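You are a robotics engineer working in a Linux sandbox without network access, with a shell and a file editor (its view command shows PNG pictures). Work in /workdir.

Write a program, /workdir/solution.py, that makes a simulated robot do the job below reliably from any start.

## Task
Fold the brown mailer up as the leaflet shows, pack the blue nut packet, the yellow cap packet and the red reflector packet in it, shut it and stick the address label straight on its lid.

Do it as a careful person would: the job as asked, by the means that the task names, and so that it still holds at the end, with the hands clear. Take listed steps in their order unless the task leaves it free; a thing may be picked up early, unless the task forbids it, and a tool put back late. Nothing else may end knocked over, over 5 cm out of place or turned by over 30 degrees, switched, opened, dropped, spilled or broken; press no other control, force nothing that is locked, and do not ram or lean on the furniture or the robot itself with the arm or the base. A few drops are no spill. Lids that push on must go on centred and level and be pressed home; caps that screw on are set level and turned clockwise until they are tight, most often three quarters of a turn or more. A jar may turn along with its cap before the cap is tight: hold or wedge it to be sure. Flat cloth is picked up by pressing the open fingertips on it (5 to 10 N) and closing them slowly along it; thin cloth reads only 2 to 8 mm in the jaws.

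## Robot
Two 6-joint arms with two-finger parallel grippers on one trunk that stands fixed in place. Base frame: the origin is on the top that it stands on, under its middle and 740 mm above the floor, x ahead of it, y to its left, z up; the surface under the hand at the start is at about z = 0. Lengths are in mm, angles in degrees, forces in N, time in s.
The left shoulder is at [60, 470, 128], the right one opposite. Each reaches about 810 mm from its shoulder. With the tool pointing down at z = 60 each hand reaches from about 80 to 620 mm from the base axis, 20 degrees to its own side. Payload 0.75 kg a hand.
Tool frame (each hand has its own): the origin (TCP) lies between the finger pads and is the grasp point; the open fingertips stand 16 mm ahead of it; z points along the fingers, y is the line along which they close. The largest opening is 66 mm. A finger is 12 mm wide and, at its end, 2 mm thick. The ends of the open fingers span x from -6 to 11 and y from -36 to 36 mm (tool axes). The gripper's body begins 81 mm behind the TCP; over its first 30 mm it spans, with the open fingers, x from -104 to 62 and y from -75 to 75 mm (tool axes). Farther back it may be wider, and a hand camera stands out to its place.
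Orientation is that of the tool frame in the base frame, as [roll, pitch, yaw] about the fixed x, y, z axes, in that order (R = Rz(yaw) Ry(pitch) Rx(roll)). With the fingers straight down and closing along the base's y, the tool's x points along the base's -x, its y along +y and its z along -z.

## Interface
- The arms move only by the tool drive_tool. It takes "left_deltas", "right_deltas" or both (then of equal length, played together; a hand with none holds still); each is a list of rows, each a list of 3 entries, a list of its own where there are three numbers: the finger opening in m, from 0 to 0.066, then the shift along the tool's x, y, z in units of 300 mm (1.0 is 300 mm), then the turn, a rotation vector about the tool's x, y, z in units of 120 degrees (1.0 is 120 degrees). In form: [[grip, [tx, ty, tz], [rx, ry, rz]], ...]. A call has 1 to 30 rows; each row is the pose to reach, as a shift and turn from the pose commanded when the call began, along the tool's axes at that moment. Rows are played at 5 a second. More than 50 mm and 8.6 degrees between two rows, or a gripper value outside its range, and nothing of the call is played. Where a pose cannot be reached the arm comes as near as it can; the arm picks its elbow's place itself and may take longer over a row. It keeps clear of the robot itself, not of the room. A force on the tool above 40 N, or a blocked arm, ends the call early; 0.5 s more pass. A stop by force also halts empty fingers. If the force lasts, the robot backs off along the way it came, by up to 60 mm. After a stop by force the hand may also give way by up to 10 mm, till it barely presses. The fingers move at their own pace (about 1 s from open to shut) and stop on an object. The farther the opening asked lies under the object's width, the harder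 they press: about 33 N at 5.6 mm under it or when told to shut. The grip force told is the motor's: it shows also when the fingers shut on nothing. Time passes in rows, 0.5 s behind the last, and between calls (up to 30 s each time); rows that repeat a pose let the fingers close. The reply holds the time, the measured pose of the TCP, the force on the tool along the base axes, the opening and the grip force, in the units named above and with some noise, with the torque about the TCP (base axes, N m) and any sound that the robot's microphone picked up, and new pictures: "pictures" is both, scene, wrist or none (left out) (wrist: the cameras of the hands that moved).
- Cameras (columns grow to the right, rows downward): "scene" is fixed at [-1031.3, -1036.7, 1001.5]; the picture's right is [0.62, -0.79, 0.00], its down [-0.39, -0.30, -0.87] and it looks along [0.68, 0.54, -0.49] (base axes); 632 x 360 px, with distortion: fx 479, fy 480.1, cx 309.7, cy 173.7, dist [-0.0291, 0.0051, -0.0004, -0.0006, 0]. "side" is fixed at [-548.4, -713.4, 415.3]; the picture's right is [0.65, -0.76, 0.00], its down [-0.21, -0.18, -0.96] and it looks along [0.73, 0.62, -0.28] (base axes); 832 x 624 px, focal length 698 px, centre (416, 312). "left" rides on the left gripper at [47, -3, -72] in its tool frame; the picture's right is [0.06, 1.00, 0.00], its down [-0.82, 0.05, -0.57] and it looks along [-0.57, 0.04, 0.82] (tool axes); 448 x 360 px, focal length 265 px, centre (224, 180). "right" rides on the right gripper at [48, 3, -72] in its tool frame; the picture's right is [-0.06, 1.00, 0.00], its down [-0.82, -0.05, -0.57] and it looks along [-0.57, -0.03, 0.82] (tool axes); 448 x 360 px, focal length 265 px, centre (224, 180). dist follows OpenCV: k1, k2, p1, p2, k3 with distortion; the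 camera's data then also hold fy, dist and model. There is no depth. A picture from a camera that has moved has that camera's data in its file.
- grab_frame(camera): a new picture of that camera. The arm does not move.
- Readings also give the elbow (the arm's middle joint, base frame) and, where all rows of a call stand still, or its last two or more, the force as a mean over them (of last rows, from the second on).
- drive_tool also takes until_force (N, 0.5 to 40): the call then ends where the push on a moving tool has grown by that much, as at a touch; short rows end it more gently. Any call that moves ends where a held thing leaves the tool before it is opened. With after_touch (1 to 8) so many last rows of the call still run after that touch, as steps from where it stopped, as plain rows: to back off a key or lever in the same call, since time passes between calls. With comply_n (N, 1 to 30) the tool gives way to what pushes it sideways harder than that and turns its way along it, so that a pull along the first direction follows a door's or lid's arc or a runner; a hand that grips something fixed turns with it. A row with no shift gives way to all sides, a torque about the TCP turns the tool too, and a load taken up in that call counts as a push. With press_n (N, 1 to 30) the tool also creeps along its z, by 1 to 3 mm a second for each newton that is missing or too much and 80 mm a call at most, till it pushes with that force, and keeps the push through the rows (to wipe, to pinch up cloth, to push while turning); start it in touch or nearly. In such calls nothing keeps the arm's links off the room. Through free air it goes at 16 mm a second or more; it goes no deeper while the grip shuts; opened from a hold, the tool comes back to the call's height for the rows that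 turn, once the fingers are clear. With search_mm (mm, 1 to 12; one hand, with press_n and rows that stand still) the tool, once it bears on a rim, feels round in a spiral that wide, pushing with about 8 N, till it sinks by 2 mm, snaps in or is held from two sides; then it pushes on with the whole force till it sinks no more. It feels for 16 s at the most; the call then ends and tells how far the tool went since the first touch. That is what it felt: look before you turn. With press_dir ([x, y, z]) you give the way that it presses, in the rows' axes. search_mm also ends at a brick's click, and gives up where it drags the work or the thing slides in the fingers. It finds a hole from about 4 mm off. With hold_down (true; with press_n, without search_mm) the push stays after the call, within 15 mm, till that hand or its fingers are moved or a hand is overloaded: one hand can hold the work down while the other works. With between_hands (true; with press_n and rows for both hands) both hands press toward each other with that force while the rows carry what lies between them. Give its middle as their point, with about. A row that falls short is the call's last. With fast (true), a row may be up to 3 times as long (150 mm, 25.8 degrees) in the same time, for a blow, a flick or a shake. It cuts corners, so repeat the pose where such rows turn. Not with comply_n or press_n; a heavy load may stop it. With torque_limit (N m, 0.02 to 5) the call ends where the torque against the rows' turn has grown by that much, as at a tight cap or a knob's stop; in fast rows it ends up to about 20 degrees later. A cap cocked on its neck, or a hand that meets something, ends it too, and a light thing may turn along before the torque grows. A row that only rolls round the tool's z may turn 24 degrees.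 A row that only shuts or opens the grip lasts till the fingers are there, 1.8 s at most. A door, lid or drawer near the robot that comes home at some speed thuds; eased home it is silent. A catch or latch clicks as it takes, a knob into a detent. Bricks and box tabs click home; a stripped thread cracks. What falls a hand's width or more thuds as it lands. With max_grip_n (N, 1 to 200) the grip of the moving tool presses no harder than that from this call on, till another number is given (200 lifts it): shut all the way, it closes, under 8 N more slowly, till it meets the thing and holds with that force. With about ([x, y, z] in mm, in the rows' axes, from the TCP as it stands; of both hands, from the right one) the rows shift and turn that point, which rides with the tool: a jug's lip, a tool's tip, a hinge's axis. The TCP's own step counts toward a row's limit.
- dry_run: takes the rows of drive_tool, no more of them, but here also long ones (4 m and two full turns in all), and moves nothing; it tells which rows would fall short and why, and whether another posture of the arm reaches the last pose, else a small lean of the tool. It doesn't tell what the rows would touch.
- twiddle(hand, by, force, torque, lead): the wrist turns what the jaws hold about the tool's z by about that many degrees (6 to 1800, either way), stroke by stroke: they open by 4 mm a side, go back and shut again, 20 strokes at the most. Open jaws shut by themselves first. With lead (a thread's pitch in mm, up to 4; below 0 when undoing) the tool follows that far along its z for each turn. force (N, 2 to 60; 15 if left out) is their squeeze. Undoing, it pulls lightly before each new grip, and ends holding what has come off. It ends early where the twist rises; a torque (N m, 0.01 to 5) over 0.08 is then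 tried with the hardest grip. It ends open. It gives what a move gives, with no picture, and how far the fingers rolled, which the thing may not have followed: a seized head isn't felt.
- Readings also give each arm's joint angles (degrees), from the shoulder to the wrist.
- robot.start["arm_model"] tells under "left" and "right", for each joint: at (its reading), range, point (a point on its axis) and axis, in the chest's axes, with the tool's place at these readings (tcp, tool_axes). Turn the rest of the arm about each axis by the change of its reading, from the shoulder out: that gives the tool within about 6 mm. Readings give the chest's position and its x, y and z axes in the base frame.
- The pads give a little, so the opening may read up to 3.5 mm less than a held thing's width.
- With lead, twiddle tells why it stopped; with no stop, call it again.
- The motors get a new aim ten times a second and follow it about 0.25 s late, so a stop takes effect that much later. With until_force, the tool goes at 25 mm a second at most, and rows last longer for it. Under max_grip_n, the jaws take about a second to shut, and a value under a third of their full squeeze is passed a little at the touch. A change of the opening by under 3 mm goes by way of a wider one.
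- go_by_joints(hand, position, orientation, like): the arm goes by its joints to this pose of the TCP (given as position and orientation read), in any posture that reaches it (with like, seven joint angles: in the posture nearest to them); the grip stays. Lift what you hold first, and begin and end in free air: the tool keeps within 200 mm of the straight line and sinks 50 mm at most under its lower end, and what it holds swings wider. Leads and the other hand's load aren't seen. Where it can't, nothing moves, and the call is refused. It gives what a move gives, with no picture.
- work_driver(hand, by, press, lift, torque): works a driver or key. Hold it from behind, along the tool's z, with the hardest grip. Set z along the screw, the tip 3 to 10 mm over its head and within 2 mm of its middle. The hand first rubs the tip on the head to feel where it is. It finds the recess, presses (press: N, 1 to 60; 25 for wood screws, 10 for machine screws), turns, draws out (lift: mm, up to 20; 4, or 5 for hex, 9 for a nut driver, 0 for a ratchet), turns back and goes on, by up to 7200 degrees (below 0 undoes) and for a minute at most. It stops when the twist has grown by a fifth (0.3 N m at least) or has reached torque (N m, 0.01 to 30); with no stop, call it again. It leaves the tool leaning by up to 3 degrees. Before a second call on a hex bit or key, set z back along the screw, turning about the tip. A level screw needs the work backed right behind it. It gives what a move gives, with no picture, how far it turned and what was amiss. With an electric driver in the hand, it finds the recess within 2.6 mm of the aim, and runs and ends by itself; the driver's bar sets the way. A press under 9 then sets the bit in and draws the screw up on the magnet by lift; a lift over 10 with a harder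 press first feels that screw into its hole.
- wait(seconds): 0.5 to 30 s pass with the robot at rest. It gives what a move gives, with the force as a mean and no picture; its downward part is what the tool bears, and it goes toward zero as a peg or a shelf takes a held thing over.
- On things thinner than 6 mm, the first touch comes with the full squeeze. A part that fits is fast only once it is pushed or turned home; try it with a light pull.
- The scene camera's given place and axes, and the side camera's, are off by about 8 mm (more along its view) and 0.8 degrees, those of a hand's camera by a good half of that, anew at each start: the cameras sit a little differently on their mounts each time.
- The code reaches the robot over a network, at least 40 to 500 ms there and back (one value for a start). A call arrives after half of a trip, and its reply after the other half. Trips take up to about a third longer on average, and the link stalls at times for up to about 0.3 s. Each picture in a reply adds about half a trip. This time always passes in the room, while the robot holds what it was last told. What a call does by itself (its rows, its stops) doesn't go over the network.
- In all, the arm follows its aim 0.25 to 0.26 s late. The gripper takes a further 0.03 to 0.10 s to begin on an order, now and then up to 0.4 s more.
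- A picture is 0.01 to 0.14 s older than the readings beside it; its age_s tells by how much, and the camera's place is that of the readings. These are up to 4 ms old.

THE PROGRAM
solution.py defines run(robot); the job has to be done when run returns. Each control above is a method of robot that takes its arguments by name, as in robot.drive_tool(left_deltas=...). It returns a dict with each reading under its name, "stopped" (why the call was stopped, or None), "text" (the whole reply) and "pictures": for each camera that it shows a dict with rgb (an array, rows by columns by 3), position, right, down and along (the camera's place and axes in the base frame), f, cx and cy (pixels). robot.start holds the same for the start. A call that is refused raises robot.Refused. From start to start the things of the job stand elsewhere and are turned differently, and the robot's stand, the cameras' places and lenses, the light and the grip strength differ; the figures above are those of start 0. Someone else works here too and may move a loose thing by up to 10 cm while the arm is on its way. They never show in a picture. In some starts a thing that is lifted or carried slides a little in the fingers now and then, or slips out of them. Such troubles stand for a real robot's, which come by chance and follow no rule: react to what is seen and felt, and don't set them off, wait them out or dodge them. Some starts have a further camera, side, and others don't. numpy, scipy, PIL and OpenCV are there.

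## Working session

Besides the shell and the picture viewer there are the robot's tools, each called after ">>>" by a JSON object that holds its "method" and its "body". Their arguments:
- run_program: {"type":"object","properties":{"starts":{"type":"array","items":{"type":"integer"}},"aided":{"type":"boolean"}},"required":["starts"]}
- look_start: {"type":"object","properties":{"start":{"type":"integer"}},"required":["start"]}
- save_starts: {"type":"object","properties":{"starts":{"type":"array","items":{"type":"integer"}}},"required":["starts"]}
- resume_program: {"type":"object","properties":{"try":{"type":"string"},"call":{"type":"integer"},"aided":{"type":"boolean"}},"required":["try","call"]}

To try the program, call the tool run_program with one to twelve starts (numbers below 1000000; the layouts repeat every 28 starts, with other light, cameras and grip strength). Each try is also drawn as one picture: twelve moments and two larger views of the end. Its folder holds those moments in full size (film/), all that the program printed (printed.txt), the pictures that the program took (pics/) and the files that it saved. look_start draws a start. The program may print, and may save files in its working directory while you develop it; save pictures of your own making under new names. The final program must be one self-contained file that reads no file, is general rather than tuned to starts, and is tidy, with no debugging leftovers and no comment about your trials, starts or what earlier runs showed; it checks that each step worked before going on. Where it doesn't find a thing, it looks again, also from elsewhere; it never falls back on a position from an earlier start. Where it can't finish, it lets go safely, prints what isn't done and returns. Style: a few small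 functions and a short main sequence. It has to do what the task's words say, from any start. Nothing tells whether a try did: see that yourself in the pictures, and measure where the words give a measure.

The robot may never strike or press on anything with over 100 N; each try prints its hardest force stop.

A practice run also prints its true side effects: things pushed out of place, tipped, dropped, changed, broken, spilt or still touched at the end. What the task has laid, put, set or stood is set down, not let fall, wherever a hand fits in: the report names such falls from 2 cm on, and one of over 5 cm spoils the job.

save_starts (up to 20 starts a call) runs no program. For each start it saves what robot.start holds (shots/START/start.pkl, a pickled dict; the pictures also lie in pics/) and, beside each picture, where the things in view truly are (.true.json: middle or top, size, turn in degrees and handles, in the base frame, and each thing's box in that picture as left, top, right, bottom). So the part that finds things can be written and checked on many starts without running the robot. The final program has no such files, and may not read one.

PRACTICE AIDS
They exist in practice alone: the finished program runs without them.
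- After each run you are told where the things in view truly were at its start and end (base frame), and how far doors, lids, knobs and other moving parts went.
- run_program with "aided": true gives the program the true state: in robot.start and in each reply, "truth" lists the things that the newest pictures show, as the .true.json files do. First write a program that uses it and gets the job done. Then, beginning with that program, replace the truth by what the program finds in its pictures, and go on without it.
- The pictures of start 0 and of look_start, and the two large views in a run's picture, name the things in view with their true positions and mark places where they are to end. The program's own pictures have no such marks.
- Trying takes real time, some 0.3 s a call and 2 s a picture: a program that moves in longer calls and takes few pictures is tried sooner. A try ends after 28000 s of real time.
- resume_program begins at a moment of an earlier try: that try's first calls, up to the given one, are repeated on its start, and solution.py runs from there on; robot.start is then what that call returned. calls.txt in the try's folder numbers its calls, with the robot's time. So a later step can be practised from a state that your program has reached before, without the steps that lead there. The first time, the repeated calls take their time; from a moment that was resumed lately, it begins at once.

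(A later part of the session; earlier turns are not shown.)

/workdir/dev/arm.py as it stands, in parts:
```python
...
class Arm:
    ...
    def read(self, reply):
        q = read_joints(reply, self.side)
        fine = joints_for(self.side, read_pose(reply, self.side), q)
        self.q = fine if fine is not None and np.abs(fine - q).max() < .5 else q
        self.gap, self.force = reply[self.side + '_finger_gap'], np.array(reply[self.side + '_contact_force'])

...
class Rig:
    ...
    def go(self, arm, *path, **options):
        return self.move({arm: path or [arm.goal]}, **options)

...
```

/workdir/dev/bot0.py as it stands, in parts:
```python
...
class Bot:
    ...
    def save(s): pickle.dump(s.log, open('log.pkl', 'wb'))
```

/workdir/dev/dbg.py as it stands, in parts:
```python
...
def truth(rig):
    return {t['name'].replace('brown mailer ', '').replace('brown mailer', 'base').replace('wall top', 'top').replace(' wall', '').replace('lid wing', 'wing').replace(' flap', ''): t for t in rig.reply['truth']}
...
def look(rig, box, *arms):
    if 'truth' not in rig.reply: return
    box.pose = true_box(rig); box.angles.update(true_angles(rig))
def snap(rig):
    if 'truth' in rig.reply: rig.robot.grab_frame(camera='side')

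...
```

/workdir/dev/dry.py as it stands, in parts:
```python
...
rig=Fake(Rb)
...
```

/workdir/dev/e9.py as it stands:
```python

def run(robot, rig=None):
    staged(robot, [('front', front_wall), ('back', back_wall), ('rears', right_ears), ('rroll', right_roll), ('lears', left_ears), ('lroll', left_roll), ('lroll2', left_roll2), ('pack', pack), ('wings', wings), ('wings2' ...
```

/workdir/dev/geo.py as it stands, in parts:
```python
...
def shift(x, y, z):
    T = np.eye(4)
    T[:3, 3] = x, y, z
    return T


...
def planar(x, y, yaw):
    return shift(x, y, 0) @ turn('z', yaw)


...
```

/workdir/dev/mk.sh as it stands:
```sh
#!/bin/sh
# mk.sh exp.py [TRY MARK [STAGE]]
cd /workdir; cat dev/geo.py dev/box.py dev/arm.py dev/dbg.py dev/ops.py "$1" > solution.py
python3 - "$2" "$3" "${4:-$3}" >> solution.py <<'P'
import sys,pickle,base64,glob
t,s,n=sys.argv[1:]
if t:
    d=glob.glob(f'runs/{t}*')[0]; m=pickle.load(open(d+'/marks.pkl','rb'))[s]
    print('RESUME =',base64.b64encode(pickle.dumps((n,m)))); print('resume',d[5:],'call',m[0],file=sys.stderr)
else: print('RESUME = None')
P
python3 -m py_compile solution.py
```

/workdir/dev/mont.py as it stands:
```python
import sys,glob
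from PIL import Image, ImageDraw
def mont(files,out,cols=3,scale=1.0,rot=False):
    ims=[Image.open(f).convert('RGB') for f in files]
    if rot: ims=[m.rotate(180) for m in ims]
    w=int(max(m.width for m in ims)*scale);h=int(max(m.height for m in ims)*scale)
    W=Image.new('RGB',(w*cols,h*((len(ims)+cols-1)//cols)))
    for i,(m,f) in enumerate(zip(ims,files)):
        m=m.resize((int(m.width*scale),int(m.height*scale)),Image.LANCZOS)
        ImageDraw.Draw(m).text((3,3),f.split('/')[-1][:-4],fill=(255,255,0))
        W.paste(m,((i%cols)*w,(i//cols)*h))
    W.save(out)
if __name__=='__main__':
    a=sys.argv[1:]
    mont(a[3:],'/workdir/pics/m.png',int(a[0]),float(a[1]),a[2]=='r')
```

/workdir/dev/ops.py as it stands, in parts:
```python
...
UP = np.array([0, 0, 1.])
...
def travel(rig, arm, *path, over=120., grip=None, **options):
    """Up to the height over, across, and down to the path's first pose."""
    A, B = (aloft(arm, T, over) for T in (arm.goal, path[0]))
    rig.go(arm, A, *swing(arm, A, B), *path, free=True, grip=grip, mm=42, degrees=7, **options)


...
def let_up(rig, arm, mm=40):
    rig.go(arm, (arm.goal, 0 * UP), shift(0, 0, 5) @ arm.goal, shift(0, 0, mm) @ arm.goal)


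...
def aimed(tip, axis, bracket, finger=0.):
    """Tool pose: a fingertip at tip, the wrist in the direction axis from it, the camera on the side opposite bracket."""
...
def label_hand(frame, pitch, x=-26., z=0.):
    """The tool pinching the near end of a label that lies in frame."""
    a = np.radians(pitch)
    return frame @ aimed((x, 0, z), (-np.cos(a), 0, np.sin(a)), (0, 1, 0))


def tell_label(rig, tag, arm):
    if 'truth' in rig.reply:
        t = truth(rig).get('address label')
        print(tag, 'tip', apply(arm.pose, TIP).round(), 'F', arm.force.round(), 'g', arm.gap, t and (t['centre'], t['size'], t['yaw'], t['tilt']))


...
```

```bash
cd /workdir; cat dev/flat.py dev/fing.py dev/bundle.py; ls shots | head -40; ls shots/0 shots/0/pics; cat shots/0/pics/*left.true.json | head -c 2500
```

```text
def blank_mask(scale, pad=0):
    mask = np.zeros((int(500 * scale), int(460 * scale)), np.uint8)
    for *_, outline in PANELS.values():
        cv2.fillPoly(mask, [np.round((np.array(outline)[:, ::-1] + (230, 170)) * scale * 16).astype(np.int32)], 1, shift=4)
    return mask


def blank_edge():
    """Points along the flat blank's rim, with their outward normals."""
    mask, points, normals = blank_mask(2), [], []
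    for *_, outline in PANELS.values():
        for a, b in zip(np.array(outline, float), np.roll(outline, -1, 0)):
            length = np.linalg.norm(b - a)
            n = np.array([a[1] - b[1], b[0] - a[0]]) / length
            for t in np.arange(2, length - 1.5, 3.):
                p = a + (b - a) * t / length
                if not any(mask[tuple(np.round((p + n * d + (170, 230)) * 2).astype(int))] for d in (2, 4, 6)):
                    points.append(np.r_[p, CARD])
                    normals.append(np.r_[n, 0])
    return np.array(points), np.array(normals)


def warmth(rgb):
    f = cv2.GaussianBlur(rgb.astype(np.float32), (0, 0), .7) + 4
    return np.log(f[..., 0] / f[..., 2]), f.mean(2)


def sample(image, pixels):
    shape = pixels.shape[:-1]
    p = pixels.reshape(-1, shape[-1], 2).astype(np.float32)
    return cv2.remap(image, p[..., 0], p[..., 1], cv2.INTER_LINEAR, borderMode=cv2.BORDER_CONSTANT, borderValue=np.nan).reshape(shape)

RIM = blank_edge()

def fit_flat(picture, T, reaches=(25, 12, 6, 3, 3)):
    """T: blank in camera."""
    warm, light = warmth(picture['rgb'])
    dark = np.nanpercentile(light, 80) * .4
    P0, N = RIM
    for reach in reaches:
        eye = inv(T)[:3, 3]
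        P = P0.copy(); P[((eye - P) * N).sum(1) > 0, 2] = 0
        u = project(picture, apply(T, P)); n = project(picture, apply(T, P + np.cross(N, (0, 0, 1)))) - u
        n = np.c_[-n[:, 1], n[:, 0]]; n /= np.linalg.norm(n, axis=1)[:, None]
        n *= np.sign(((project(picture, apply(T, P + N)) - u) * n).sum(1))[:, None]
        d = np.arange(-reach - 3, reach + 3.1, .5)
        px = u[:, None] + n[:, None] * d[:, None]
        w, l = sample(warm, px), sample(light, px)
        g = (w[:, :-12] - w[:, 12:]); g1 = (w[:, 4:-8] - w[:, 8:-4])
        ok = (g > .25) & (l[:, 12:] > dark) & (l[:, :-12] > dark)
        score = np.where(ok, g1, 0); score = np.nan_to_num(score)
        k = score.argmax(1); good = (score.max(1) > .1) & (k > 0) & (k < score.shape[1] - 1) & (apply(T, P)[:, 2] > 20)
        i = np.flatnonzero(good); k = k[i]
        if len(i) < 20: return None
        a, b, c = score[i, k - 1], score[i, k], score[i, k + 1]
        off = d[6:-6][k] + .25 * (a - c) / np.minimum(a - 2 * b + c, -1e-6)
        target = u[i] + n[i] * off[:, None]
        f = lambda v: ((project(picture, apply(twist(v) @ T, P[i])) - target) * n[i]).sum(1)
        s = least_squares(f, np.zeros(6), loss='cauchy', f_scale=max(reach / 6, .5))
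        T = twist(s.x) @ T
    res = f(s.x * 0)
    J = s.jac
    return T, dict(n=int((np.abs(res) < 1).sum()), rms=np.median(np.abs(res)), P=P[i], target=target, nrm=n[i], res=res, cov=np.linalg.inv(J.T @ J))
import sys,pickle
exec(open('dev/geo.py').read()+open('dev/box.py').read()+open('dev/flat.py').read())
np.set_printoptions(precision=2,suppress=True,linewidth=150)
pic=dict(f=264.7,cx=224,cy=180)
def finger_pts(g,P,ts=np.linspace(0,1,12)):
    # returns list of (point,direction) for both fingers
    ax,ay,az,bx,by,bz,cy,d1x,d1y,d2x,d2y=P
    out=[];dirs=[]
    for s in (1,-1):
        A=np.array([ax,ay+g/2,az]);B=np.array([bx,by+g/2,bz]);Cc=np.array([ax,cy+g/2,az])
        for p0,d,lo,hi in ((A,B-A,.25,.75),(Cc,np.array([d1x,d1y,-1]),3,35),(B,np.array([d2x,d2y,-1]),4,50)):
            for t in ts: out.append((p0+d*(lo+(hi-lo)*t))*(1,s,1)); dirs.append(d*(1,s,1))
    return np.array(out),np.array(dirs)
L=pickle.load(open('runs/004_start0/log.pkl','rb'))
MOUNT={h:inv(read_pose(L[0],h))@camera_pose(L[0]['pictures'][h]) for h in ('left','right')}
picks={66:[(462,182),(452,217),(555,503),(627,234),(186,169),(192,205),(75,503),(0,213)],33:[(396,179),(388,214),(453,503),(627,260),(255,172),(257,208),(178,503),(0,236)]}
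def f(x):
    M=inv(MOUNT['left']@twist(x[:6]));P=x[6:];r=list(x[:3]/4)+list(x[3:6]/.5)
    ax,ay,az,bx,by,bz,cy,d1x,d1y,d2x,d2y=P
    r+=[(az-16)/.1,(bz-16)/.5,cy-1,ay,by,(d1x-.35)/.1,(d2x+.35)/.1]
    for g,pp in picks.items():
        pp=(np.array(pp)+.5)/1.4-.5
        for s,q in ((1,pp[:4]),(-1,pp[4:])):
            pr=lambda p:project(pic,apply(M,np.array(p)*(1,s,1)))
            A=np.array([ax,ay+g/2,az]);B=np.array([bx,by+g/2,bz]);Cc=np.array([ax,cy+g/2,az])
            r+=list(pr(A)-q[0])+list(pr(B)-q[1])
            for p0,d,t in ((B,[d2x,d2y,-1],q[2]),(Cc,[d1x,d1y,-1],q[3])):
                a,b=pr(p0),pr(p0+np.array(d)*20);n=unit(b-a);r.append(n[0]*(t-a)[1]-n[1]*(t-a)[0])
    return r
s=least_squares(f,np.r_[np.zeros(6),8,0,16,-4,0,16,1,.35,.3,-.35,.05]);print(s.x,np.abs(s.fun).max())
P0=s.x[6:]
def measure(p,M,g,P,reach):
    pts,d=finger_pts(g,P)
    u=project(p,apply(M,pts));n=project(p,apply(M,pts+d*.1))-u;n=np.c_[-n[:,1],n[:,0]];n/=np.linalg.norm(n,axis=1)[:,None]
    c=project(p,apply(M,np.array([[0,s*(g/2+4),0] for s in (1,-1)]).repeat(36,0)))
    n*=np.sign(((u-c)*n).sum(1))[:,None]
    lum=p['rgb'].astype('f4').mean(2)
    ds=np.arange(-reach-2,reach+2.1,.25);l=sample(lum,u[:,None]+n[:,None]*ds[:,None])
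    gq=np.nan_to_num(l[:,8:]-l[:,:-8]); gq=np.where(l[:,:-8]<np.percentile(lum,80)*.5,gq,0)
    k=gq.argmax(1);ok=(gq.max(1)>25)&(k>4)&(k<gq.shape[1]-5)
    off=np.zeros(len(k))
    for i in np.flatnonzero(ok):
        w=np.maximum(gq[i,k[i]-4:k[i]+5]-.5*gq[i,k[i]],0);off[i]=(w*ds[4:-4][k[i]-4:k[i]+5]).sum()/w.sum()
    return ok,u+n*off[:,None],n
obs={}
for st in (0,1,2):
    L=pickle.load(open(f'runs/004_start{st}/log.pkl','rb'))
    for h in ('left','right'):
        ps=[(r[h+'_finger_gap'],r['pictures'][h]) for r in L[1:] if h in r.get('pictures',{})]
        ps=ps[:-2:4]+[ps[-1]]*3
        v=np.zeros(6)
        for reach in (25,12,5,3):
            M=inv(MOUNT[h]@twist(v));ms=[(g,*measure(p,M,g,P0,reach)) for g,p in ps]
            def ff(v):
                M=inv(MOUNT[h]@twist(v))
                return np.concatenate([((project(pic,apply(M,finger_pts(g,P0)[0]))-t)*n).sum(1)[ok] for g,ok,t,n in ms]+[v[:3]/4,v[3:]/.5])
            s=least_squares(ff,v,loss='cauchy',f_scale=reach/4);v=s.x
        print(st,h,v,len(s.fun),np.median(np.abs(s.fun)).round(2)); obs[st,h]=(v,ms)
pickle.dump((obs,P0,MOUNT),open('fing.pkl','wb'))
import sys,pickle,scipy.sparse as sp
src=open('dev/fing.py').read()
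exec(src[:src.index("L=pickle")])
obs,P0,MOUNT=pickle.load(open('fing.pkl','rb')); data=pickle.load(open('cal.pkl','rb'))
AX=[2,1,1,2,1,2]
def torque(h,q):
    F=links(h,q)
    ms=[(.8,1,apply(F[1],(20,0,200))),(.32,2,apply(F[2],(0,0,100))),(.41,3,apply(F[3],(0,0,250))),(.12,4,apply(F[4],(0,0,45))),(.9,5,apply(F[5],(-20,0,100)))]
    return np.array([sum(np.cross(c-F[j][:3,3],(0,0,-9.81*m))@F[j][:3,AX[j]] for m,k,c in ms if k>=j)/1000 for j in range(6)])
keys=sorted(data)
for k in keys:
    for d in data[k]: d['tau']=torque(k[1],d['q']); d['dir']=np.sign(d['q']-d['qp'])*(np.abs(d['q']-d['qp'])>.5)
if __name__=='__main__':
  # free fit per picture of the tool pose, with the mount from the fingers + kinematic model
  def model(x,i,d,h,mode):
    G=x[:18];o=x[29+i*15:29+i*15+15]
    q=d['q']+o[:6]+G[:6]*d['tau']+G[6:12]*np.tanh(d['tau']/.1)+G[12:18]*d['dir']
    B=d['B']@planar(*x[29+(i//2*2)*15+12:29+(i//2*2)*15+15])
    return inv(forward(h,q)@MOUNT[h]@twist(o[6:12]))@B
  def f(x,split=False):
    R=[];P=x[18:29]
    for i,k in enumerate(keys):
        r=[];h=k[1];o=x[29+i*15:29+i*15+15]
        for d in data[k][:-2]:
            T=model(x,i,d,h,0); e=((project(pic,apply(T,d['P'][::3]))-d['target'][::3])*d['nrm'][::3]).sum(1)
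            r.append(e[np.abs(d['res'][::3])<1.2])
        M=inv(MOUNT[h]@twist(o[6:12]))
        r+=[2*((project(pic,apply(M,finger_pts(g,P)[0]))-t)*n).sum(1)[ok] for g,ok,t,n in obs[k][1]]
        r+=[o[:6]/3,o[6:9]/4,o[9:12]/.5,o[12:]/.1]
        R.append(np.concatenate(r))
    R.append(np.r_[x[:18]*.5,(P[2]-16)*5])
    return R if split else np.concatenate(R)
  x=np.r_[np.zeros(18),P0,np.concatenate([np.r_[np.zeros(6),obs[k][0],0,0,0] for k in keys])]
  R=f(x,True);S=sp.lil_matrix((sum(map(len,R)),len(x)));S[:,:29]=1;a=0
  for i,r in enumerate(R[:-1]):
    S[a:a+len(r),29+i*15:44+i*15]=1;j=29+(i//2*2)*15;S[a:a+len(r),j+12:j+15]=1;a+=len(r)
  from scipy.optimize._numdiff import approx_derivative,group_columns
  gr=group_columns(S)
  for it in range(7):
    r=f(x);J=approx_derivative(f,x,method='2-point',abs_step=1e-4,sparsity=(S,gr),f0=r).toarray();w=1/np.sqrt(1+(r/2)**2)
    x=x-np.linalg.lstsq(J*w[:,None],r*w,rcond=None)[0]
  print('median',np.median(np.abs(f(x))));print('flex',x[:6],'\nslack',x[6:12],'\ndir',x[12:18],'\nfinger',x[18:29])
  for i,k in enumerate(keys):
    o=x[29+i*15:44+i*15];print(k,o[:6],o[6:12],o[12:])
    E=[]
    for d in data[k][:-2]:
        M=inv(MOUNT[k[1]]@twist(o[6:12]));A=inv(model(x,i,d,k[1],0))@M;Bm=inv(d['T'])@M
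        E.append(np.r_[Bm[:3,3]-A[:3,3],untwist(Bm@inv(A))[3:]])
    print('   rms',np.std(E,0),np.mean(E,0))
  pickle.dump(x,open('bundle.pkl','wb'))
0
1
10
11
12
13
14
15
16
17
18
19
2
20
21
22
23
24
25
26
27
3
4
5
6
7
8
9
shots/0:
pics
start.pkl

shots/0/pics:
000_left.json
000_left.png
000_left.true.json
000_right.json
000_right.png
000_right.true.json
000_scene.json
000_scene.png
000_scene.true.json
000_side.json
000_side.png
000_side.true.json
{"time_s": 0.0, "things": [{"name": "brown mailer", "centre": [102.0, 191.0, 2.0], "size": [196.0, 113.0, 3.0], "yaw": -83.0, "tilt": 0, "foot_top_z": [0.0, 3.0]}, {"name": "blue nut packet", "centre": [17.0, -185.0, 20.0], "size": [70.0, 45.0, 16.0], "yaw": 3.0, "tilt": 0, "foot_top_z": [12.0, 28.0]}, {"name": "brown mailer inside", "top": [106.0, 192.0, 3.0], "size": [152.0, 86.0], "yaw": -83.0}, {"name": "yellow cap packet", "centre": [28.0, -265.0, 20.0], "size": [80.0, 46.0, 16.0], "yaw": 7.0, "tilt": 0, "foot_top_z": [12.0, 28.0]}, {"name": "red reflector packet", "centre": [120.0, -217.0, 20.0], "size": [75.0, 40.0, 16.0], "yaw": -83.0, "tilt": 0, "foot_top_z": [12.0, 28.0]}, {"name": "address label", "centre": [217.0, -209.0, 87.0], "size": [56.0, 80.0, 0.0], "yaw": -85.0, "tilt": 0, "foot_top_z": [86.0, 88.0]}, {"name": "brown mailer right lid wing", "centre": [284.0, 103.0, 2.0], "handles": [[298.0, 84.0, 2.0]], "moves": "turns", "axis": [-0.99, -0.12, 0.0], "pivot": [279.0, 124.0, 2.0], "now": 0.0, "shut_open": [90.0, 0.0], "box": [289, 0, 350, 102]}, {"name": "brown mailer right back ear", "centre": [200.0, 82.0, 2.0], "handles": [[198.0, 62.0, 2.0]], "moves": "turns", "axis": [-0.99, -0.12, 0.0], "pivot": [199.0, 107.0, 2.0], "now": 0.0, "shut_open": [90.0, 0.0]}, {"name": "brown mailer right inner wall", "centre":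 [124.0, -1.0, 2.0], "handles": [[126.0, -22.0, 2.0]], "moves": "turns", "axis": [-0.99, -0.12, 0.0], "pivot": [121.0, 28.0, 2.0], "now": 0.0, "shut_open": [90.0, 0.0]}, {"name": "label feeder", "centre": [260.0, -206.0, 49.0], "size": [120.0, 118.0, 75.0], "yaw": -85.0, "tilt": 0, "foot_top_z": [12.0, 87.0], "box": [0, 0, 75, 102]}, {"name": "brown mailer right wall top", "centre": [120.0, 31.0, 2.0], "moves": "turns", "axis": [-0.99, -0.12, 0.0], "pivot": [120.0, 35.0, 2.0], "now": 0.0, "shut_open": [90.0, 0.0]}, {"name": "brown mailer right outer wall", "centre": [116.0, 64.0, 2.0], "moves": "turns", "axis": [-0.99, -0.12, 0.0], "pivot": [113.0, 94.0, 2.0], "now": -0.0, "shut_open": [90.0, 0.0]}, {"name": "brown mailer lid", "centre": [271.0, 211.0, 2.0], "moves": "turns", "axis": [0.12, -0.99, 0.0], "pivot": [216.0, 205.0, 2.0], "now": -0.0, "shut_open": [90.0, 0.0], "box": [333, 0, 448, 108]}, {"name": "mailer leaflet", "centre": [520.0, 153.0, 133.0], "size": [420.0, 193.0, 265.0], "yaw": -94.0, "tilt": 0, "foot_top_z": [0.0, 265.0], "box": [143, 163, 448, 360]}, {"name": "brown mailer back wall", "centre": [187.0, 201.0, 2.0],
```

```bash
cd /workdir; python3 dev/mont.py 3 0.62 n runs/044_start0/pics/339_right.png runs/044_start0/pics/340_right.png runs/044_start0/pics/350_right.png runs/044_start0/pics/342_side.png runs/044_start0/pics/347_side.png runs/044_start0/pics/351_side.png; cat dev/e10.py | head -40; cat dev/t.py
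```

```text
def run(robot):
    rig, L, R = begin(robot)
    box = Box(); look(rig, box)
    arm, s, length = L, 1, 59
    def span(tilt, gap, z=2.5, x=-3.5):
        return crease @ hand((x, 0, z), 180, tilt, finger=s * gap / 2, roll=90 - 90 * s)
    def state():
        C = inv(crease) @ arm.pose
        f, r = (apply(C, TIP + (0, k * s * arm.gap / 2, 0)) for k in (1, -1))
        F = crease[:3, :3].T @ arm.force; M = crease[:3, :3].T @ rig.reply['left_torque']
        return f"f=({f[0]:.1f},{f[2]:.1f}) r=({r[0]:.1f},{r[2]:.1f}) Fx={F[0]:.0f} Fz={F[2]:.0f} M={M[1]:.2f} g={arm.gap} gf={rig.reply['left_gripper_force']} a={true_angles(rig).get('front')} B={inv(crease) @ true_box(rig) @ (-56.5, 45, 0, 1)}"
    crease = box.pose @ planar(-56.5, 45, 180)
    travel(rig, arm, span(4, OPEN, 20), grip=OPEN, pictures='wrist')
    print(state())
    rig.go(arm, span(4, OPEN, 8), mm=12, free=True); print(state())
    mid = lambda t: crease @ hand((29.5, 0, 1.2), 180, t, roll=90 - 90 * s)
    rig.go(arm, mid(5), (mid(5), -16 * UP), mm=3); bear(rig, arm, 22)
    for t in (5, 4.5, 4, 3.5, 3, 2.5, 2, 1.5, 1, .5, 1, 1.5, 2, 2.5, 3, 3.5, 4, 4.5):
        rig.go(arm, mid(t), mid(t), mid(t)); print(t, state())
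    let_up(rig, arm, 15)
    for tilt, force in ((2.6, 8), (3.2, 8), (2., 8), (2.6, 5), (3.2, 5), (2.6, 12)):
        look(rig, box); crease = box.pose @ planar(-56.5, 45, 180); gap = length + 3
        rig.go(arm, span(tilt, OPEN, 15), grip=OPEN, max_grip_n=200)
        rig.go(arm, span(tilt, OPEN, 8), mm=12, free=True)
        arm.bearing = 20 * s
        rig.go(arm, span(tilt, OPEN), (span(tilt, OPEN), -16 * UP), mm=3)
        bear(rig, arm, 22); print(tilt, force, '\n down', state())
        rig.go(arm, *[span(tilt, gap)] * 6, grip=length - 14, max_grip_n=force); print(' shut', state())
        bear(rig, arm, 22)
        rig.go(arm, span(-7, gap), degrees=2); print(' roll', state())
        rig.go(arm, span(0, gap), degrees=3)
        rig.go(arm, (span(0, OPEN, 4), -4 * UP), (span(0, OPEN, 9), 0 * UP), *[span(0, OPEN, 9)] * 2, grip=OPEN, max_grip_n=200)
        arm.bearing = 0
import sys; sys.path[:0]=['/workdir/dev','/workdir']
from chk import *
import solution as S
B=planar(245,45,0); ang=dict(front=90,back=86,lid=26,tuck=54)
for sd in SIDES: ang.update({sd+' outer':90,sd+' top':90,sd+' inner':90,sd+' wing':88,sd+' back ear':90,sd+' front ear':90})
T=B@S.aimed((60,0,45),(.75,-.6,1),(0,1,0))
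print(check({'right':(T,0)},B,ang,20,20))
```

View /workdir/pics/m.png

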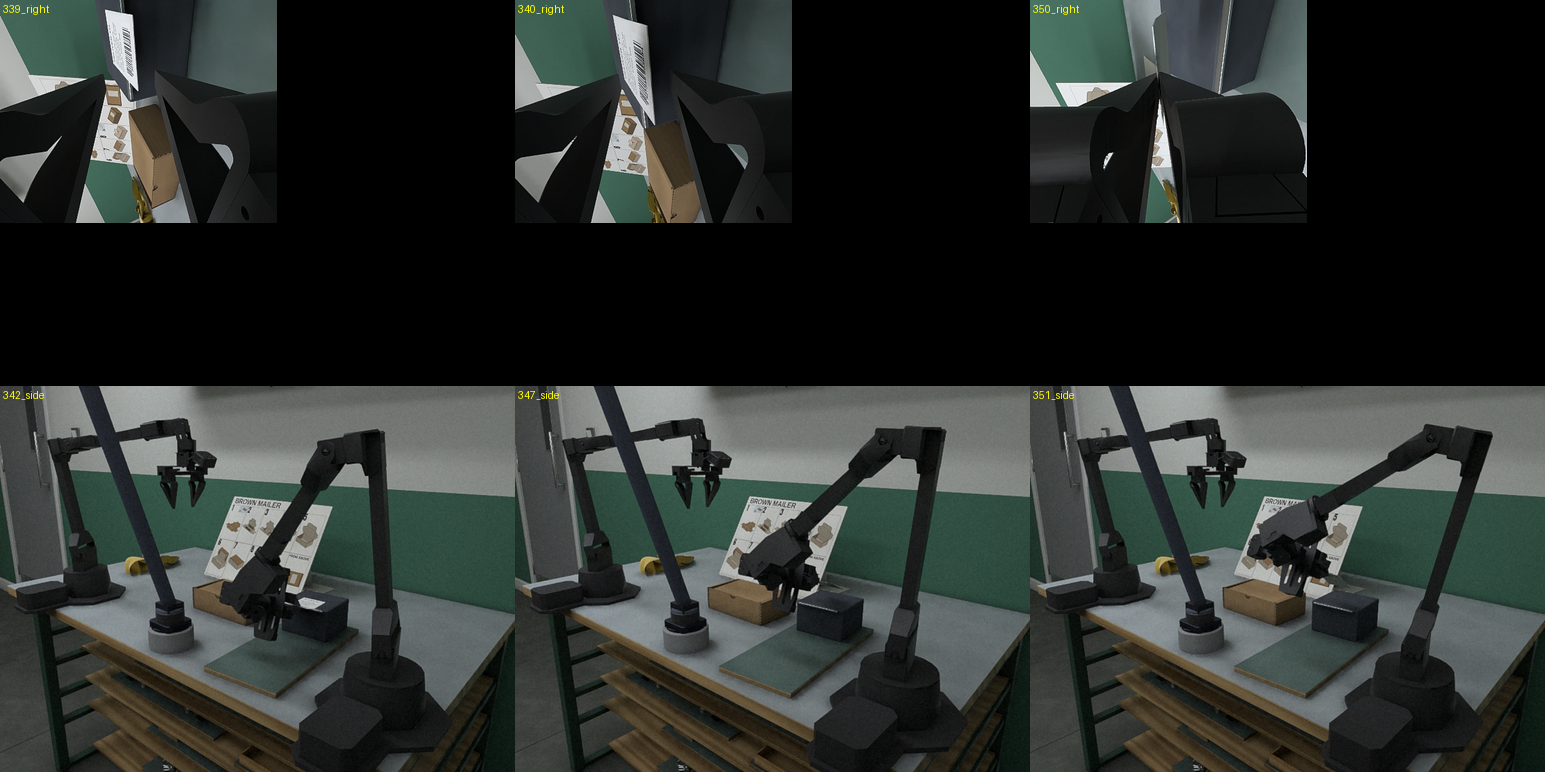

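```bash
cd /workdir; cat >> dev/ops.py <<'E'


def lay_label(rig, box):
    L, R = rig.left, rig.right
    look(rig, box)
    S = box.pose @ shift(2, -18, 64.5)
    def held(pitch, x, z):
        return label_hand(S, pitch, x, z)
    travel(rig, R, held(31, -14, 70), over=170)
    rig.go(R, held(31, -13.5, 48), free=True, mm=10); tell_label(rig, 'over', R); print(S[:3, 3])
    for x, z in ((-13.5, 38), (-19, 28), (-23, 18), (-25, 9), (-25.5, 4)):
        rig.go(R, held(31, x, z), mm=3); tell_label(rig, 'lay', R)
    snap(rig)
    def thumb(x, y, z=0):
        return S @ aimed((x, y, z), (.3, .35, 1), (0, 1, 0))
    travel(rig, L, thumb(24, 0, 30), grip=0, over=200)
    rig.go(L, thumb(24, 0, 6), mm=10, free=True)
    rig.go(L, thumb(24, 0), (thumb(24, 0), -7 * UP), mm=3); tell_label(rig, 'pressed', L)
    rig.go(L, thumb(5, 0), mm=5); tell_label(rig, 'wiped', L); snap(rig)
    rig.go(R, *[(held(33, -25.5, 4) @ shift(0, 0, 0), None, 0)], *[(shift(0, 0, g / 2 * .85) @ held(33, -25.5 + g / 4, 4), None, g) for g in (4, 8, 8)]); tell_label(rig, 'open', R)
    rig.go(R, shift(*S[:3, :3] @ (-10, 0, 0)) @ R.goal, mm=3); tell_label(rig, 'out', R)
    rig.go(R, shift(*S[:3, :3] @ (-15, 0, 3)) @ R.goal, mm=3); tell_label(rig, 'out', R); snap(rig)
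    rig.go(R, shift(*S[:3, :3] @ (-10, -60, 50)) @ R.goal); tell_label(rig, 'away', R); snap(rig)
    rig.go(L, thumb(-36, 0), mm=5); tell_label(rig, 'wiped', L)
    let_up(rig, L, 90); rig.robot.grab_frame(camera='left') if 'truth' in rig.reply else 0; snap(rig)
    if 'truth' in rig.reply: print(truth(rig).get('address label'), truth(rig).get('lid'))
E
sed -i "s/('label', take_label), /('label', take_label), ('lay', lay_label), /" dev/e9.py; sh dev/mk.sh dev/e9.py; python3 dev/dry.py lay_label take_label | tail -20; sh dev/mk.sh dev/e9.py 044 end lay
```

```text
take_label:902<staged:390 {'R:f+/feeder': 6, 'R:f-/feeder': 12}
travel:456<lay_label:914 {'R:motor/bar': 7, 'R:f+/tuck': 1, 'R:f-/tuck': -1}
lay_label:915<staged:390 {'R:motor/bar': 8, 'R:f-/tuck': 4}
[228.   30.   64.5]
lay_label:917<staged:390 {'R:motor/bar': 6}
lay_label:917<staged:390 {'R:motor/bar': 1}
lay_label:917<staged:390 {'R:motor/bar': -5, 'R:fore/bar': 11}
lay_label:917<staged:390 {'R:motor/bar': -10, 'R:fore/bar': 7, 'R:motor/block': 13}
lay_label:917<staged:390 {'R:motor/block': 10, 'R:motor/bar': -11, 'R:fore/bar': 6}
travel:456<lay_label:921 {'R:motor/block': 10, 'R:motor/bar': -11, 'R:fore/bar': 6, 'L:f+/lid': -7, 'L:f+/tuck': -6, 'L:f-/lid': -1}
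lay_label:922<staged:390 {'R:motor/block': 10, 'R:motor/bar': -11, 'R:fore/bar': 6, 'L:bracket/lid': -1, 'L:bracket/tuck': 5, 'L:f+/lid': -4, 'L:f+/tuck': -3, 'L:f-/lid': -1, 'L:rail/lid': -4, 'L:rail/tuck': -4, 'L:bracket/left wing': 0}
lay_label:923<staged:390 {'R:motor/block': 10, 'R:motor/bar': -11, 'R:fore/bar': 6, 'L:rail/lid': -8, 'L:rail/tuck': -9, 'L:bracket/lid': -1, 'L:bracket/left wing': -1, 'L:cam/lid': 4, 'L:f+/lid': -1, 'L:f+/tuck': 3, 'L:f-/lid': -1}
lay_label:924<staged:390 {'R:motor/block': 10, 'R:motor/bar': -11, 'R:fore/bar': 6, 'L:rail/lid': -9, 'L:rail/tuck': -9, 'L:motor/lid': 2, 'L:motor/tuck': 2, 'L:bracket/lid': -13, 'L:bracket/tuck': -9, 'L:bracket/left wing': -14, 'L:cam/lid': -7, 'L:cam/tuck': -7, 'L:f+/lid': -4, 'L:f+/tuck': -4, 'L:f-/lid': -1, 'LR:f+/f+': 18, 'LR:f+/f-': 20}
lay_label:925<staged:390 {'R:motor/block': 14, 'R:motor/bar': -7, 'R:fore/bar': 11, 'LR:f+/f+': 18, 'LR:f+/f-': 16}
lay_label:926<staged:390 {'R:motor/bar': -12, 'R:fore/bar': 5, 'LR:f+/f+': 19, 'LR:f+/f-': 18, 'R:motor/block': 13}
lay_label:927<staged:390 {'R:motor/block': 9, 'R:motor/bar': -16, 'R:fore/bar': -8, 'R:rail/block': 11}
lay_label:928<staged:390 {'R:rail/block': 8, 'R:motor/bar': -20, 'R:fore/bar': -11}
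lay_label:929<staged:390 {'R:rail/block': 9, 'R:motor/bar': -20, 'R:fore/bar': 8, 'L:rail/lid': -9, 'L:rail/tuck': -9, 'L:motor/lid': -7, 'L:motor/tuck': -8, 'L:bracket/lid': -21, 'L:bracket/tuck': -21, 'L:bracket/left wing': -18, 'L:cam/lid': -12, 'L:cam/tuck': -11, 'L:f+/lid': -2, 'L:f+/tuck': -3, 'L:f-/lid': -1, 'L:f-/tuck': 2}
let_up:474<lay_label:930 {'R:rail/block': 9, 'R:motor/bar': -20, 'R:fore/bar': 8, 'L:rail/lid': -9, 'L:rail/tuck': -9, 'L:motor/lid': -7, 'L:motor/tuck': -8, 'L:bracket/lid': -3, 'L:bracket/tuck': -21, 'L:bracket/left wing': -7, 'L:cam/lid': -2, 'L:cam/tuck': -1, 'L:f+/tuck': -6, 'L:f-/lid': -1, 'L:f-/tuck': -1}
calls 255 sim s 606.7resume 044_start0 call 289
```

```bash
cd /workdir; python3 - <<'E'
s=open('dev/ops.py').read()
a=s.index('def lay_label')
s=s[:a]+'''def lay_label(rig, box):
    L, R = rig.left, rig.right
    box.pose = planar(247, 44, -1); box.angles.update(lid=94, tuck=90)
    look(rig, box)
    S = box.pose @ shift(2, -18, 64.5)
    def held(pitch, x, z):
        return label_hand(S, pitch, x, z)
    travel(rig, R, held(31, -14, 70), over=170)
    rig.go(R, held(31, -13.5, 48), free=True, mm=10); tell_label(rig, 'over', R); print(S[:3, 3])
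    for p, x, z in ((31, -13.5, 38), (32, -19, 28), (34, -22.5, 18), (37, -24.5, 9), (40, -25, 4)):
        rig.go(R, held(p, x, z), mm=3); tell_label(rig, 'lay', R)
    snap(rig)
    def thumb(x, y, z=0):
        return S @ aimed((x, y, z), (.3, .35, 1), (0, 1, 0))
    travel(rig, L, thumb(24, 0, 30), grip=0, over=200)
    rig.go(L, thumb(24, 0, 6), mm=10, free=True)
    rig.go(L, thumb(24, 0), (thumb(24, 0), -7 * UP), mm=3); tell_label(rig, 'pressed', L)
    rig.go(L, thumb(5, 0), mm=5); tell_label(rig, 'wiped', L); snap(rig)
    rig.go(R, *[(R.goal @ shift(0, 0, 0) if 0 else shift(*S[:3, :3] @ (g * .32, 0, g * .38)) @ held(40, -25, 4), None, g) for g in (4, 8, 8)]); tell_label(rig, 'open', R)
    rig.go(R, shift(*S[:3, :3] @ (-8, 0, 0)) @ R.goal, mm=3); tell_label(rig, 'out', R)
    rig.go(R, shift(*S[:3, :3] @ (-12, 0, 3)) @ R.goal, mm=3); tell_label(rig, 'out', R); snap(rig)
    rig.go(R, shift(*S[:3, :3] @ (0, -60, 50)) @ R.goal); tell_label(rig, 'away', R); snap(rig)
    rig.go(L, thumb(-36, 0), mm=5); tell_label(rig, 'wiped', L)
    let_up(rig, L, 90); rig.robot.grab_frame(camera='left') if 'truth' in rig.reply else 0; snap(rig)
    if 'truth' in rig.reply: print(truth(rig).get('address label'), truth(rig).get('lid'))
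'''
open('dev/ops.py','w').write(s)
E
sh dev/mk.sh dev/e9.py; python3 dev/dry.py lay_label | tail -20; sh dev/mk.sh dev/e9.py 044 end lay
```

```text
[248.7  26.   64.5]
lay_label:918<staged:390 {'R:f+/lid': 4}
lay_label:924<staged:390 {'L:f+/lid': 2, 'L:f-/lid': 0}
lay_label:925<staged:390 {'L:f+/lid': 2, 'L:f-/lid': 0, 'LR:rail/rail': 13, 'LR:f+/f+': 18, 'LR:f+/f-': 20}
lay_label:926<staged:390 {'LR:rail/rail': 12, 'LR:f+/f+': 17, 'LR:f+/f-': 15, 'R:f+/lid': 5}
lay_label:927<staged:390 {'LR:rail/rail': 14, 'LR:f+/f+': 19, 'LR:f+/f-': 18, 'R:f+/lid': 5}
lay_label:928<staged:390 {'LR:rail/rail': 20, 'R:f+/lid': 6, 'R:motor/bar': 12}
lay_label:930<staged:390 {'L:f+/lid': 2, 'L:f-/lid': 0, 'LR:cam/f-': 17}
calls 255 sim s 605.9resume 044_start0 call 289
```

>>> {"method": "resume_program", "body": {"try": "044_start0", "call": 289, "aided": true}}

```text
start 0: the program ran to its end; ended at 773 s after 24 calls; force stops 0; side effects: none; picture: runs/045_start0/film.png
truly, at the start (base frame, mm): brown mailer middle [102.0, 191.0, 2.0], turned -83.0 degrees; blue nut packet middle [17.0, -185.0, 20.0], turned 3.0 degrees; brown mailer inside top [106.0, 192.0, 3.0], turned -83.0 degrees; yellow cap packet middle [28.0, -265.0, 20.0], turned 7.0 degrees; red reflector packet middle [120.0, -217.0, 20.0], turned -83.0 degrees; address label middle [217.0, -209.0, 87.0], turned -85.0 degrees; brown mailer right lid wing middle [284.0, 103.0, 2.0], turned to 0.0 degrees (shut 90.0, open 0.0); brown mailer right back ear middle [200.0, 82.0, 2.0], turned to 0.0 degrees (shut 90.0, open 0.0); brown mailer right inner wall middle [124.0, -1.0, 2.0], turned to 0.0 degrees (shut 90.0, open 0.0); label feeder middle [260.0, -206.0, 49.0], turned -85.0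 degrees; brown mailer right wall top middle [120.0, 31.0, 2.0], turned to 0.0 degrees (shut 90.0, open 0.0); brown mailer right outer wall middle [116.0, 64.0, 2.0], turned to -0.0 degrees (shut 90.0, open 0.0); brown mailer lid middle [271.0, 211.0, 2.0], turned to -0.0 degrees (shut 90.0, open 0.0); mailer leaflet middle [520.0, 153.0, 133.0], turned -94.0 degrees; brown mailer back wall middle [187.0, 201.0, 2.0], turned to -0.0 degrees (shut 90.0, open 0.0); brown mailer tuck flap middle [351.0, 220.0, 2.0], turned to -0.0 degrees (shut 90.0, open 0.0)
truly, at the end (base frame, mm): brown mailer middle [209.0, 42.0, 2.0], turned -92.0 degrees; red reflector packet middle [200.0, -16.0, 11.0], turned -2.0 degrees; address label middle [208.0, 22.0, 60.0], turned -93.0 degrees; brown mailer right wall top middle [206.0, -53.0, 61.0], turned to 80.8 degrees (shut 90.0, open 0.0); brown mailer right lid wing middle [208.0, -45.0, 37.0], turned to 89.0 degrees (shut 90.0, open 0.0); brown mailer right inner wall middle [206.0, -49.0, 33.0], turned to 98.4 degrees (shut 90.0, open 0.0); brown mailer lid middle [211.0, 42.0, 58.0], turned to 92.4 degrees (shut 90.0, open 0.0); brown mailer right outer wall middle [206.0, -56.0, 31.0], turned to 89.6 degrees (shut 90.0, open 0.0); brown mailer tuck flap middle [156.0, 44.0, 30.0], turned to 87.0 degrees (shut 90.0, open 0.0); brown mailer front wall middle [153.0, 44.0, 31.0], turned to 90.5 degrees (shut 90.0, open 0.0); brown mailer back wall middle [266.0, 40.0, 31.0], turned to 90.0 degrees (shut 90.0, open 0.0); brown mailer left wall top middle [213.0, 137.0, 61.0], turned to 82.6 degrees (shut 90.0, open 0.0); brown mailer left inner wall middle [213.0, 133.0, 32.0], turned to 96.7 degrees (shut 90.0, open 0.0);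 brown mailer left outer wall middle [213.0, 140.0, 31.0], turned to 89.6 degrees (shut 90.0, open 0.0); label feeder middle [260.0, -206.0, 49.0], turned -85.0 degrees; spares board middle [150.0, -215.0, 6.0], turned -85.0 degrees
truly, parts that move: brown mailer right lid wing turns from 90 (shut) to 0 (open) degrees: 0 at the start, 0 to 89 on the way, 89 at the end; brown mailer right back ear turns from 90 (shut) to 0 (open) degrees: 0 at the start, 0 to 0 on the way, 0 at the end; brown mailer right inner wall turns from 90 (shut) to 0 (open) degrees: 0 at the start, 0 to 98.4 on the way, 98.4 at the end; brown mailer right wall top turns from 90 (shut) to 0 (open) degrees: 0 at the start, 0 to 80.9 on the way, 80.8 at the end; brown mailer right outer wall turns from 90 (shut) to 0 (open) degrees: -0 at the start, -0 to 89.6 on the way, 89.6 at the end; brown mailer lid turns from 90 (shut) to 0 (open) degrees: -0 at the start, -0 to 94.4 on the way, 92.4 at the end; brown mailer back wall turns from 90 (shut) to 0 (open) degrees: -0 at the start, -0 to 90 on the way, 90 at the end; brown mailer tuck flap turns from 90 (shut) to 0 (open) degrees: -0 at the start, -0 to 87 on the way, 87 at the end
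== lay 289
over tip [236.  27. 112.] F [-1.  0.  1.] g 0.0 ([258.0, 25.0, 96.0], [56.0, 80.0, 0.0], -92.0, 36)
[248.7  26.   64.5]
lay tip [236.  25. 104.] F [0. 0. 2.] g 0.0 ([258.0, 23.0, 87.0], [56.0, 80.0, 0.0], -92.0, 36)
lay tip [228.  27.  93.] F [2. 0. 1.] g 0.0 ([253.0, 24.0, 81.0], [56.0, 80.0, 0.0], -92.0, 28)
lay tip [224.  26.  82.] F [ 0. -0.  1.] g 0.0 ([250.0, 24.0, 76.0], [56.0, 80.0, 0.0], -91.0, 19)
lay tip [223.  26.  72.] F [-1.  2.  1.] g 0.0 ([251.0, 24.0, 71.0], [56.0, 80.0, 0.0], -91.0, 3)
lay tip [223.  26.  68.] F [-0.  0.  1.] g 0.0 ([251.0, 23.0, 68.0], [56.0, 80.0, 0.0], -92.0, 4)
pressed tip [274.  27.  63.] F [-2.  3. 10.] g 0.0 ([251.0, 24.0, 70.0], [56.0, 80.0, 0.0], -91.0, 1)
wiped tip [263.  30.  63.] F [ 6. -3.  5.] g 0.0 ([247.0, 25.0, 69.0], [56.0, 80.0, 0.0], -91.0, 1)
open tip [222.  27.  71.] F [ 0. -0. -2.] g 9.1 ([247.0, 24.0, 68.0], [56.0, 80.0, 0.0], -91.0, 2)
out tip [216.  26.  73.] F [ 1.  1. -0.] g 8.9 ([245.0, 24.0, 67.0], [56.0, 80.0, 0.0], -91.0, 2)
out tip [205.  28.  78.] F [-0. -1. -1.] g 8.9 ([243.0, 24.0, 60.0], [56.0, 80.0, 0.0], -91.0, 2)
away tip [204. -33. 123.] F [-0.  4. -0.] g 8.9 ([243.0, 24.0, 60.0], [56.0, 80.0, 0.0], -91.0, 2)
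wiped tip [220.  29.  62.] F [ 5. -3.  4.] g 0.0 ([209.0, 22.0, 60.0], [56.0, 80.0, 0.0], -93.0, 2)
{'name': 'address label', 'centre': [208.0, 22.0, 60.0], 'size': [56.0, 80.0, 0.0], 'yaw': -93.0, 'tilt': 2, 'foot_top_z': [58.0, 62.0]} {'name': 'brown mailer lid', 'centre': [211.0, 42.0, 58.0], 'moves': 'turns', 'axis': [-0.04, -1.0, 0.0], 'pivot': [266.0, 40.0, 61.0], 'now': 92.4, 'shut_open': [90.0, 0.0]}
== end 313
```

```bash
cd /workdir; ls runs/045_start0/pics/*.png; python3 - <<'E'
from PIL import Image
import glob
f=sorted(glob.glob('/workdir/runs/045_start0/pics/*.png'))
ims=[]
for x in f:
    m=Image.open(x).convert('RGB')
    if 'side' in x: m=m.crop((260,230,560,440)).resize((514,360),Image.LANCZOS)
    ims.append(m)
W=Image.new('RGB',(514*3,720))
for i,m in enumerate(ims[:6]): W.paste(m,(i%3*514,i//3*360))
W.save('/workdir/pics/m.png')
E
```

```text
runs/045_start0/pics/353_side.png
runs/045_start0/pics/362_side.png
runs/045_start0/pics/368_side.png
runs/045_start0/pics/372_side.png
runs/045_start0/pics/374_side.png
runs/045_start0/pics/377_left.png
runs/045_start0/pics/378_side.png
```

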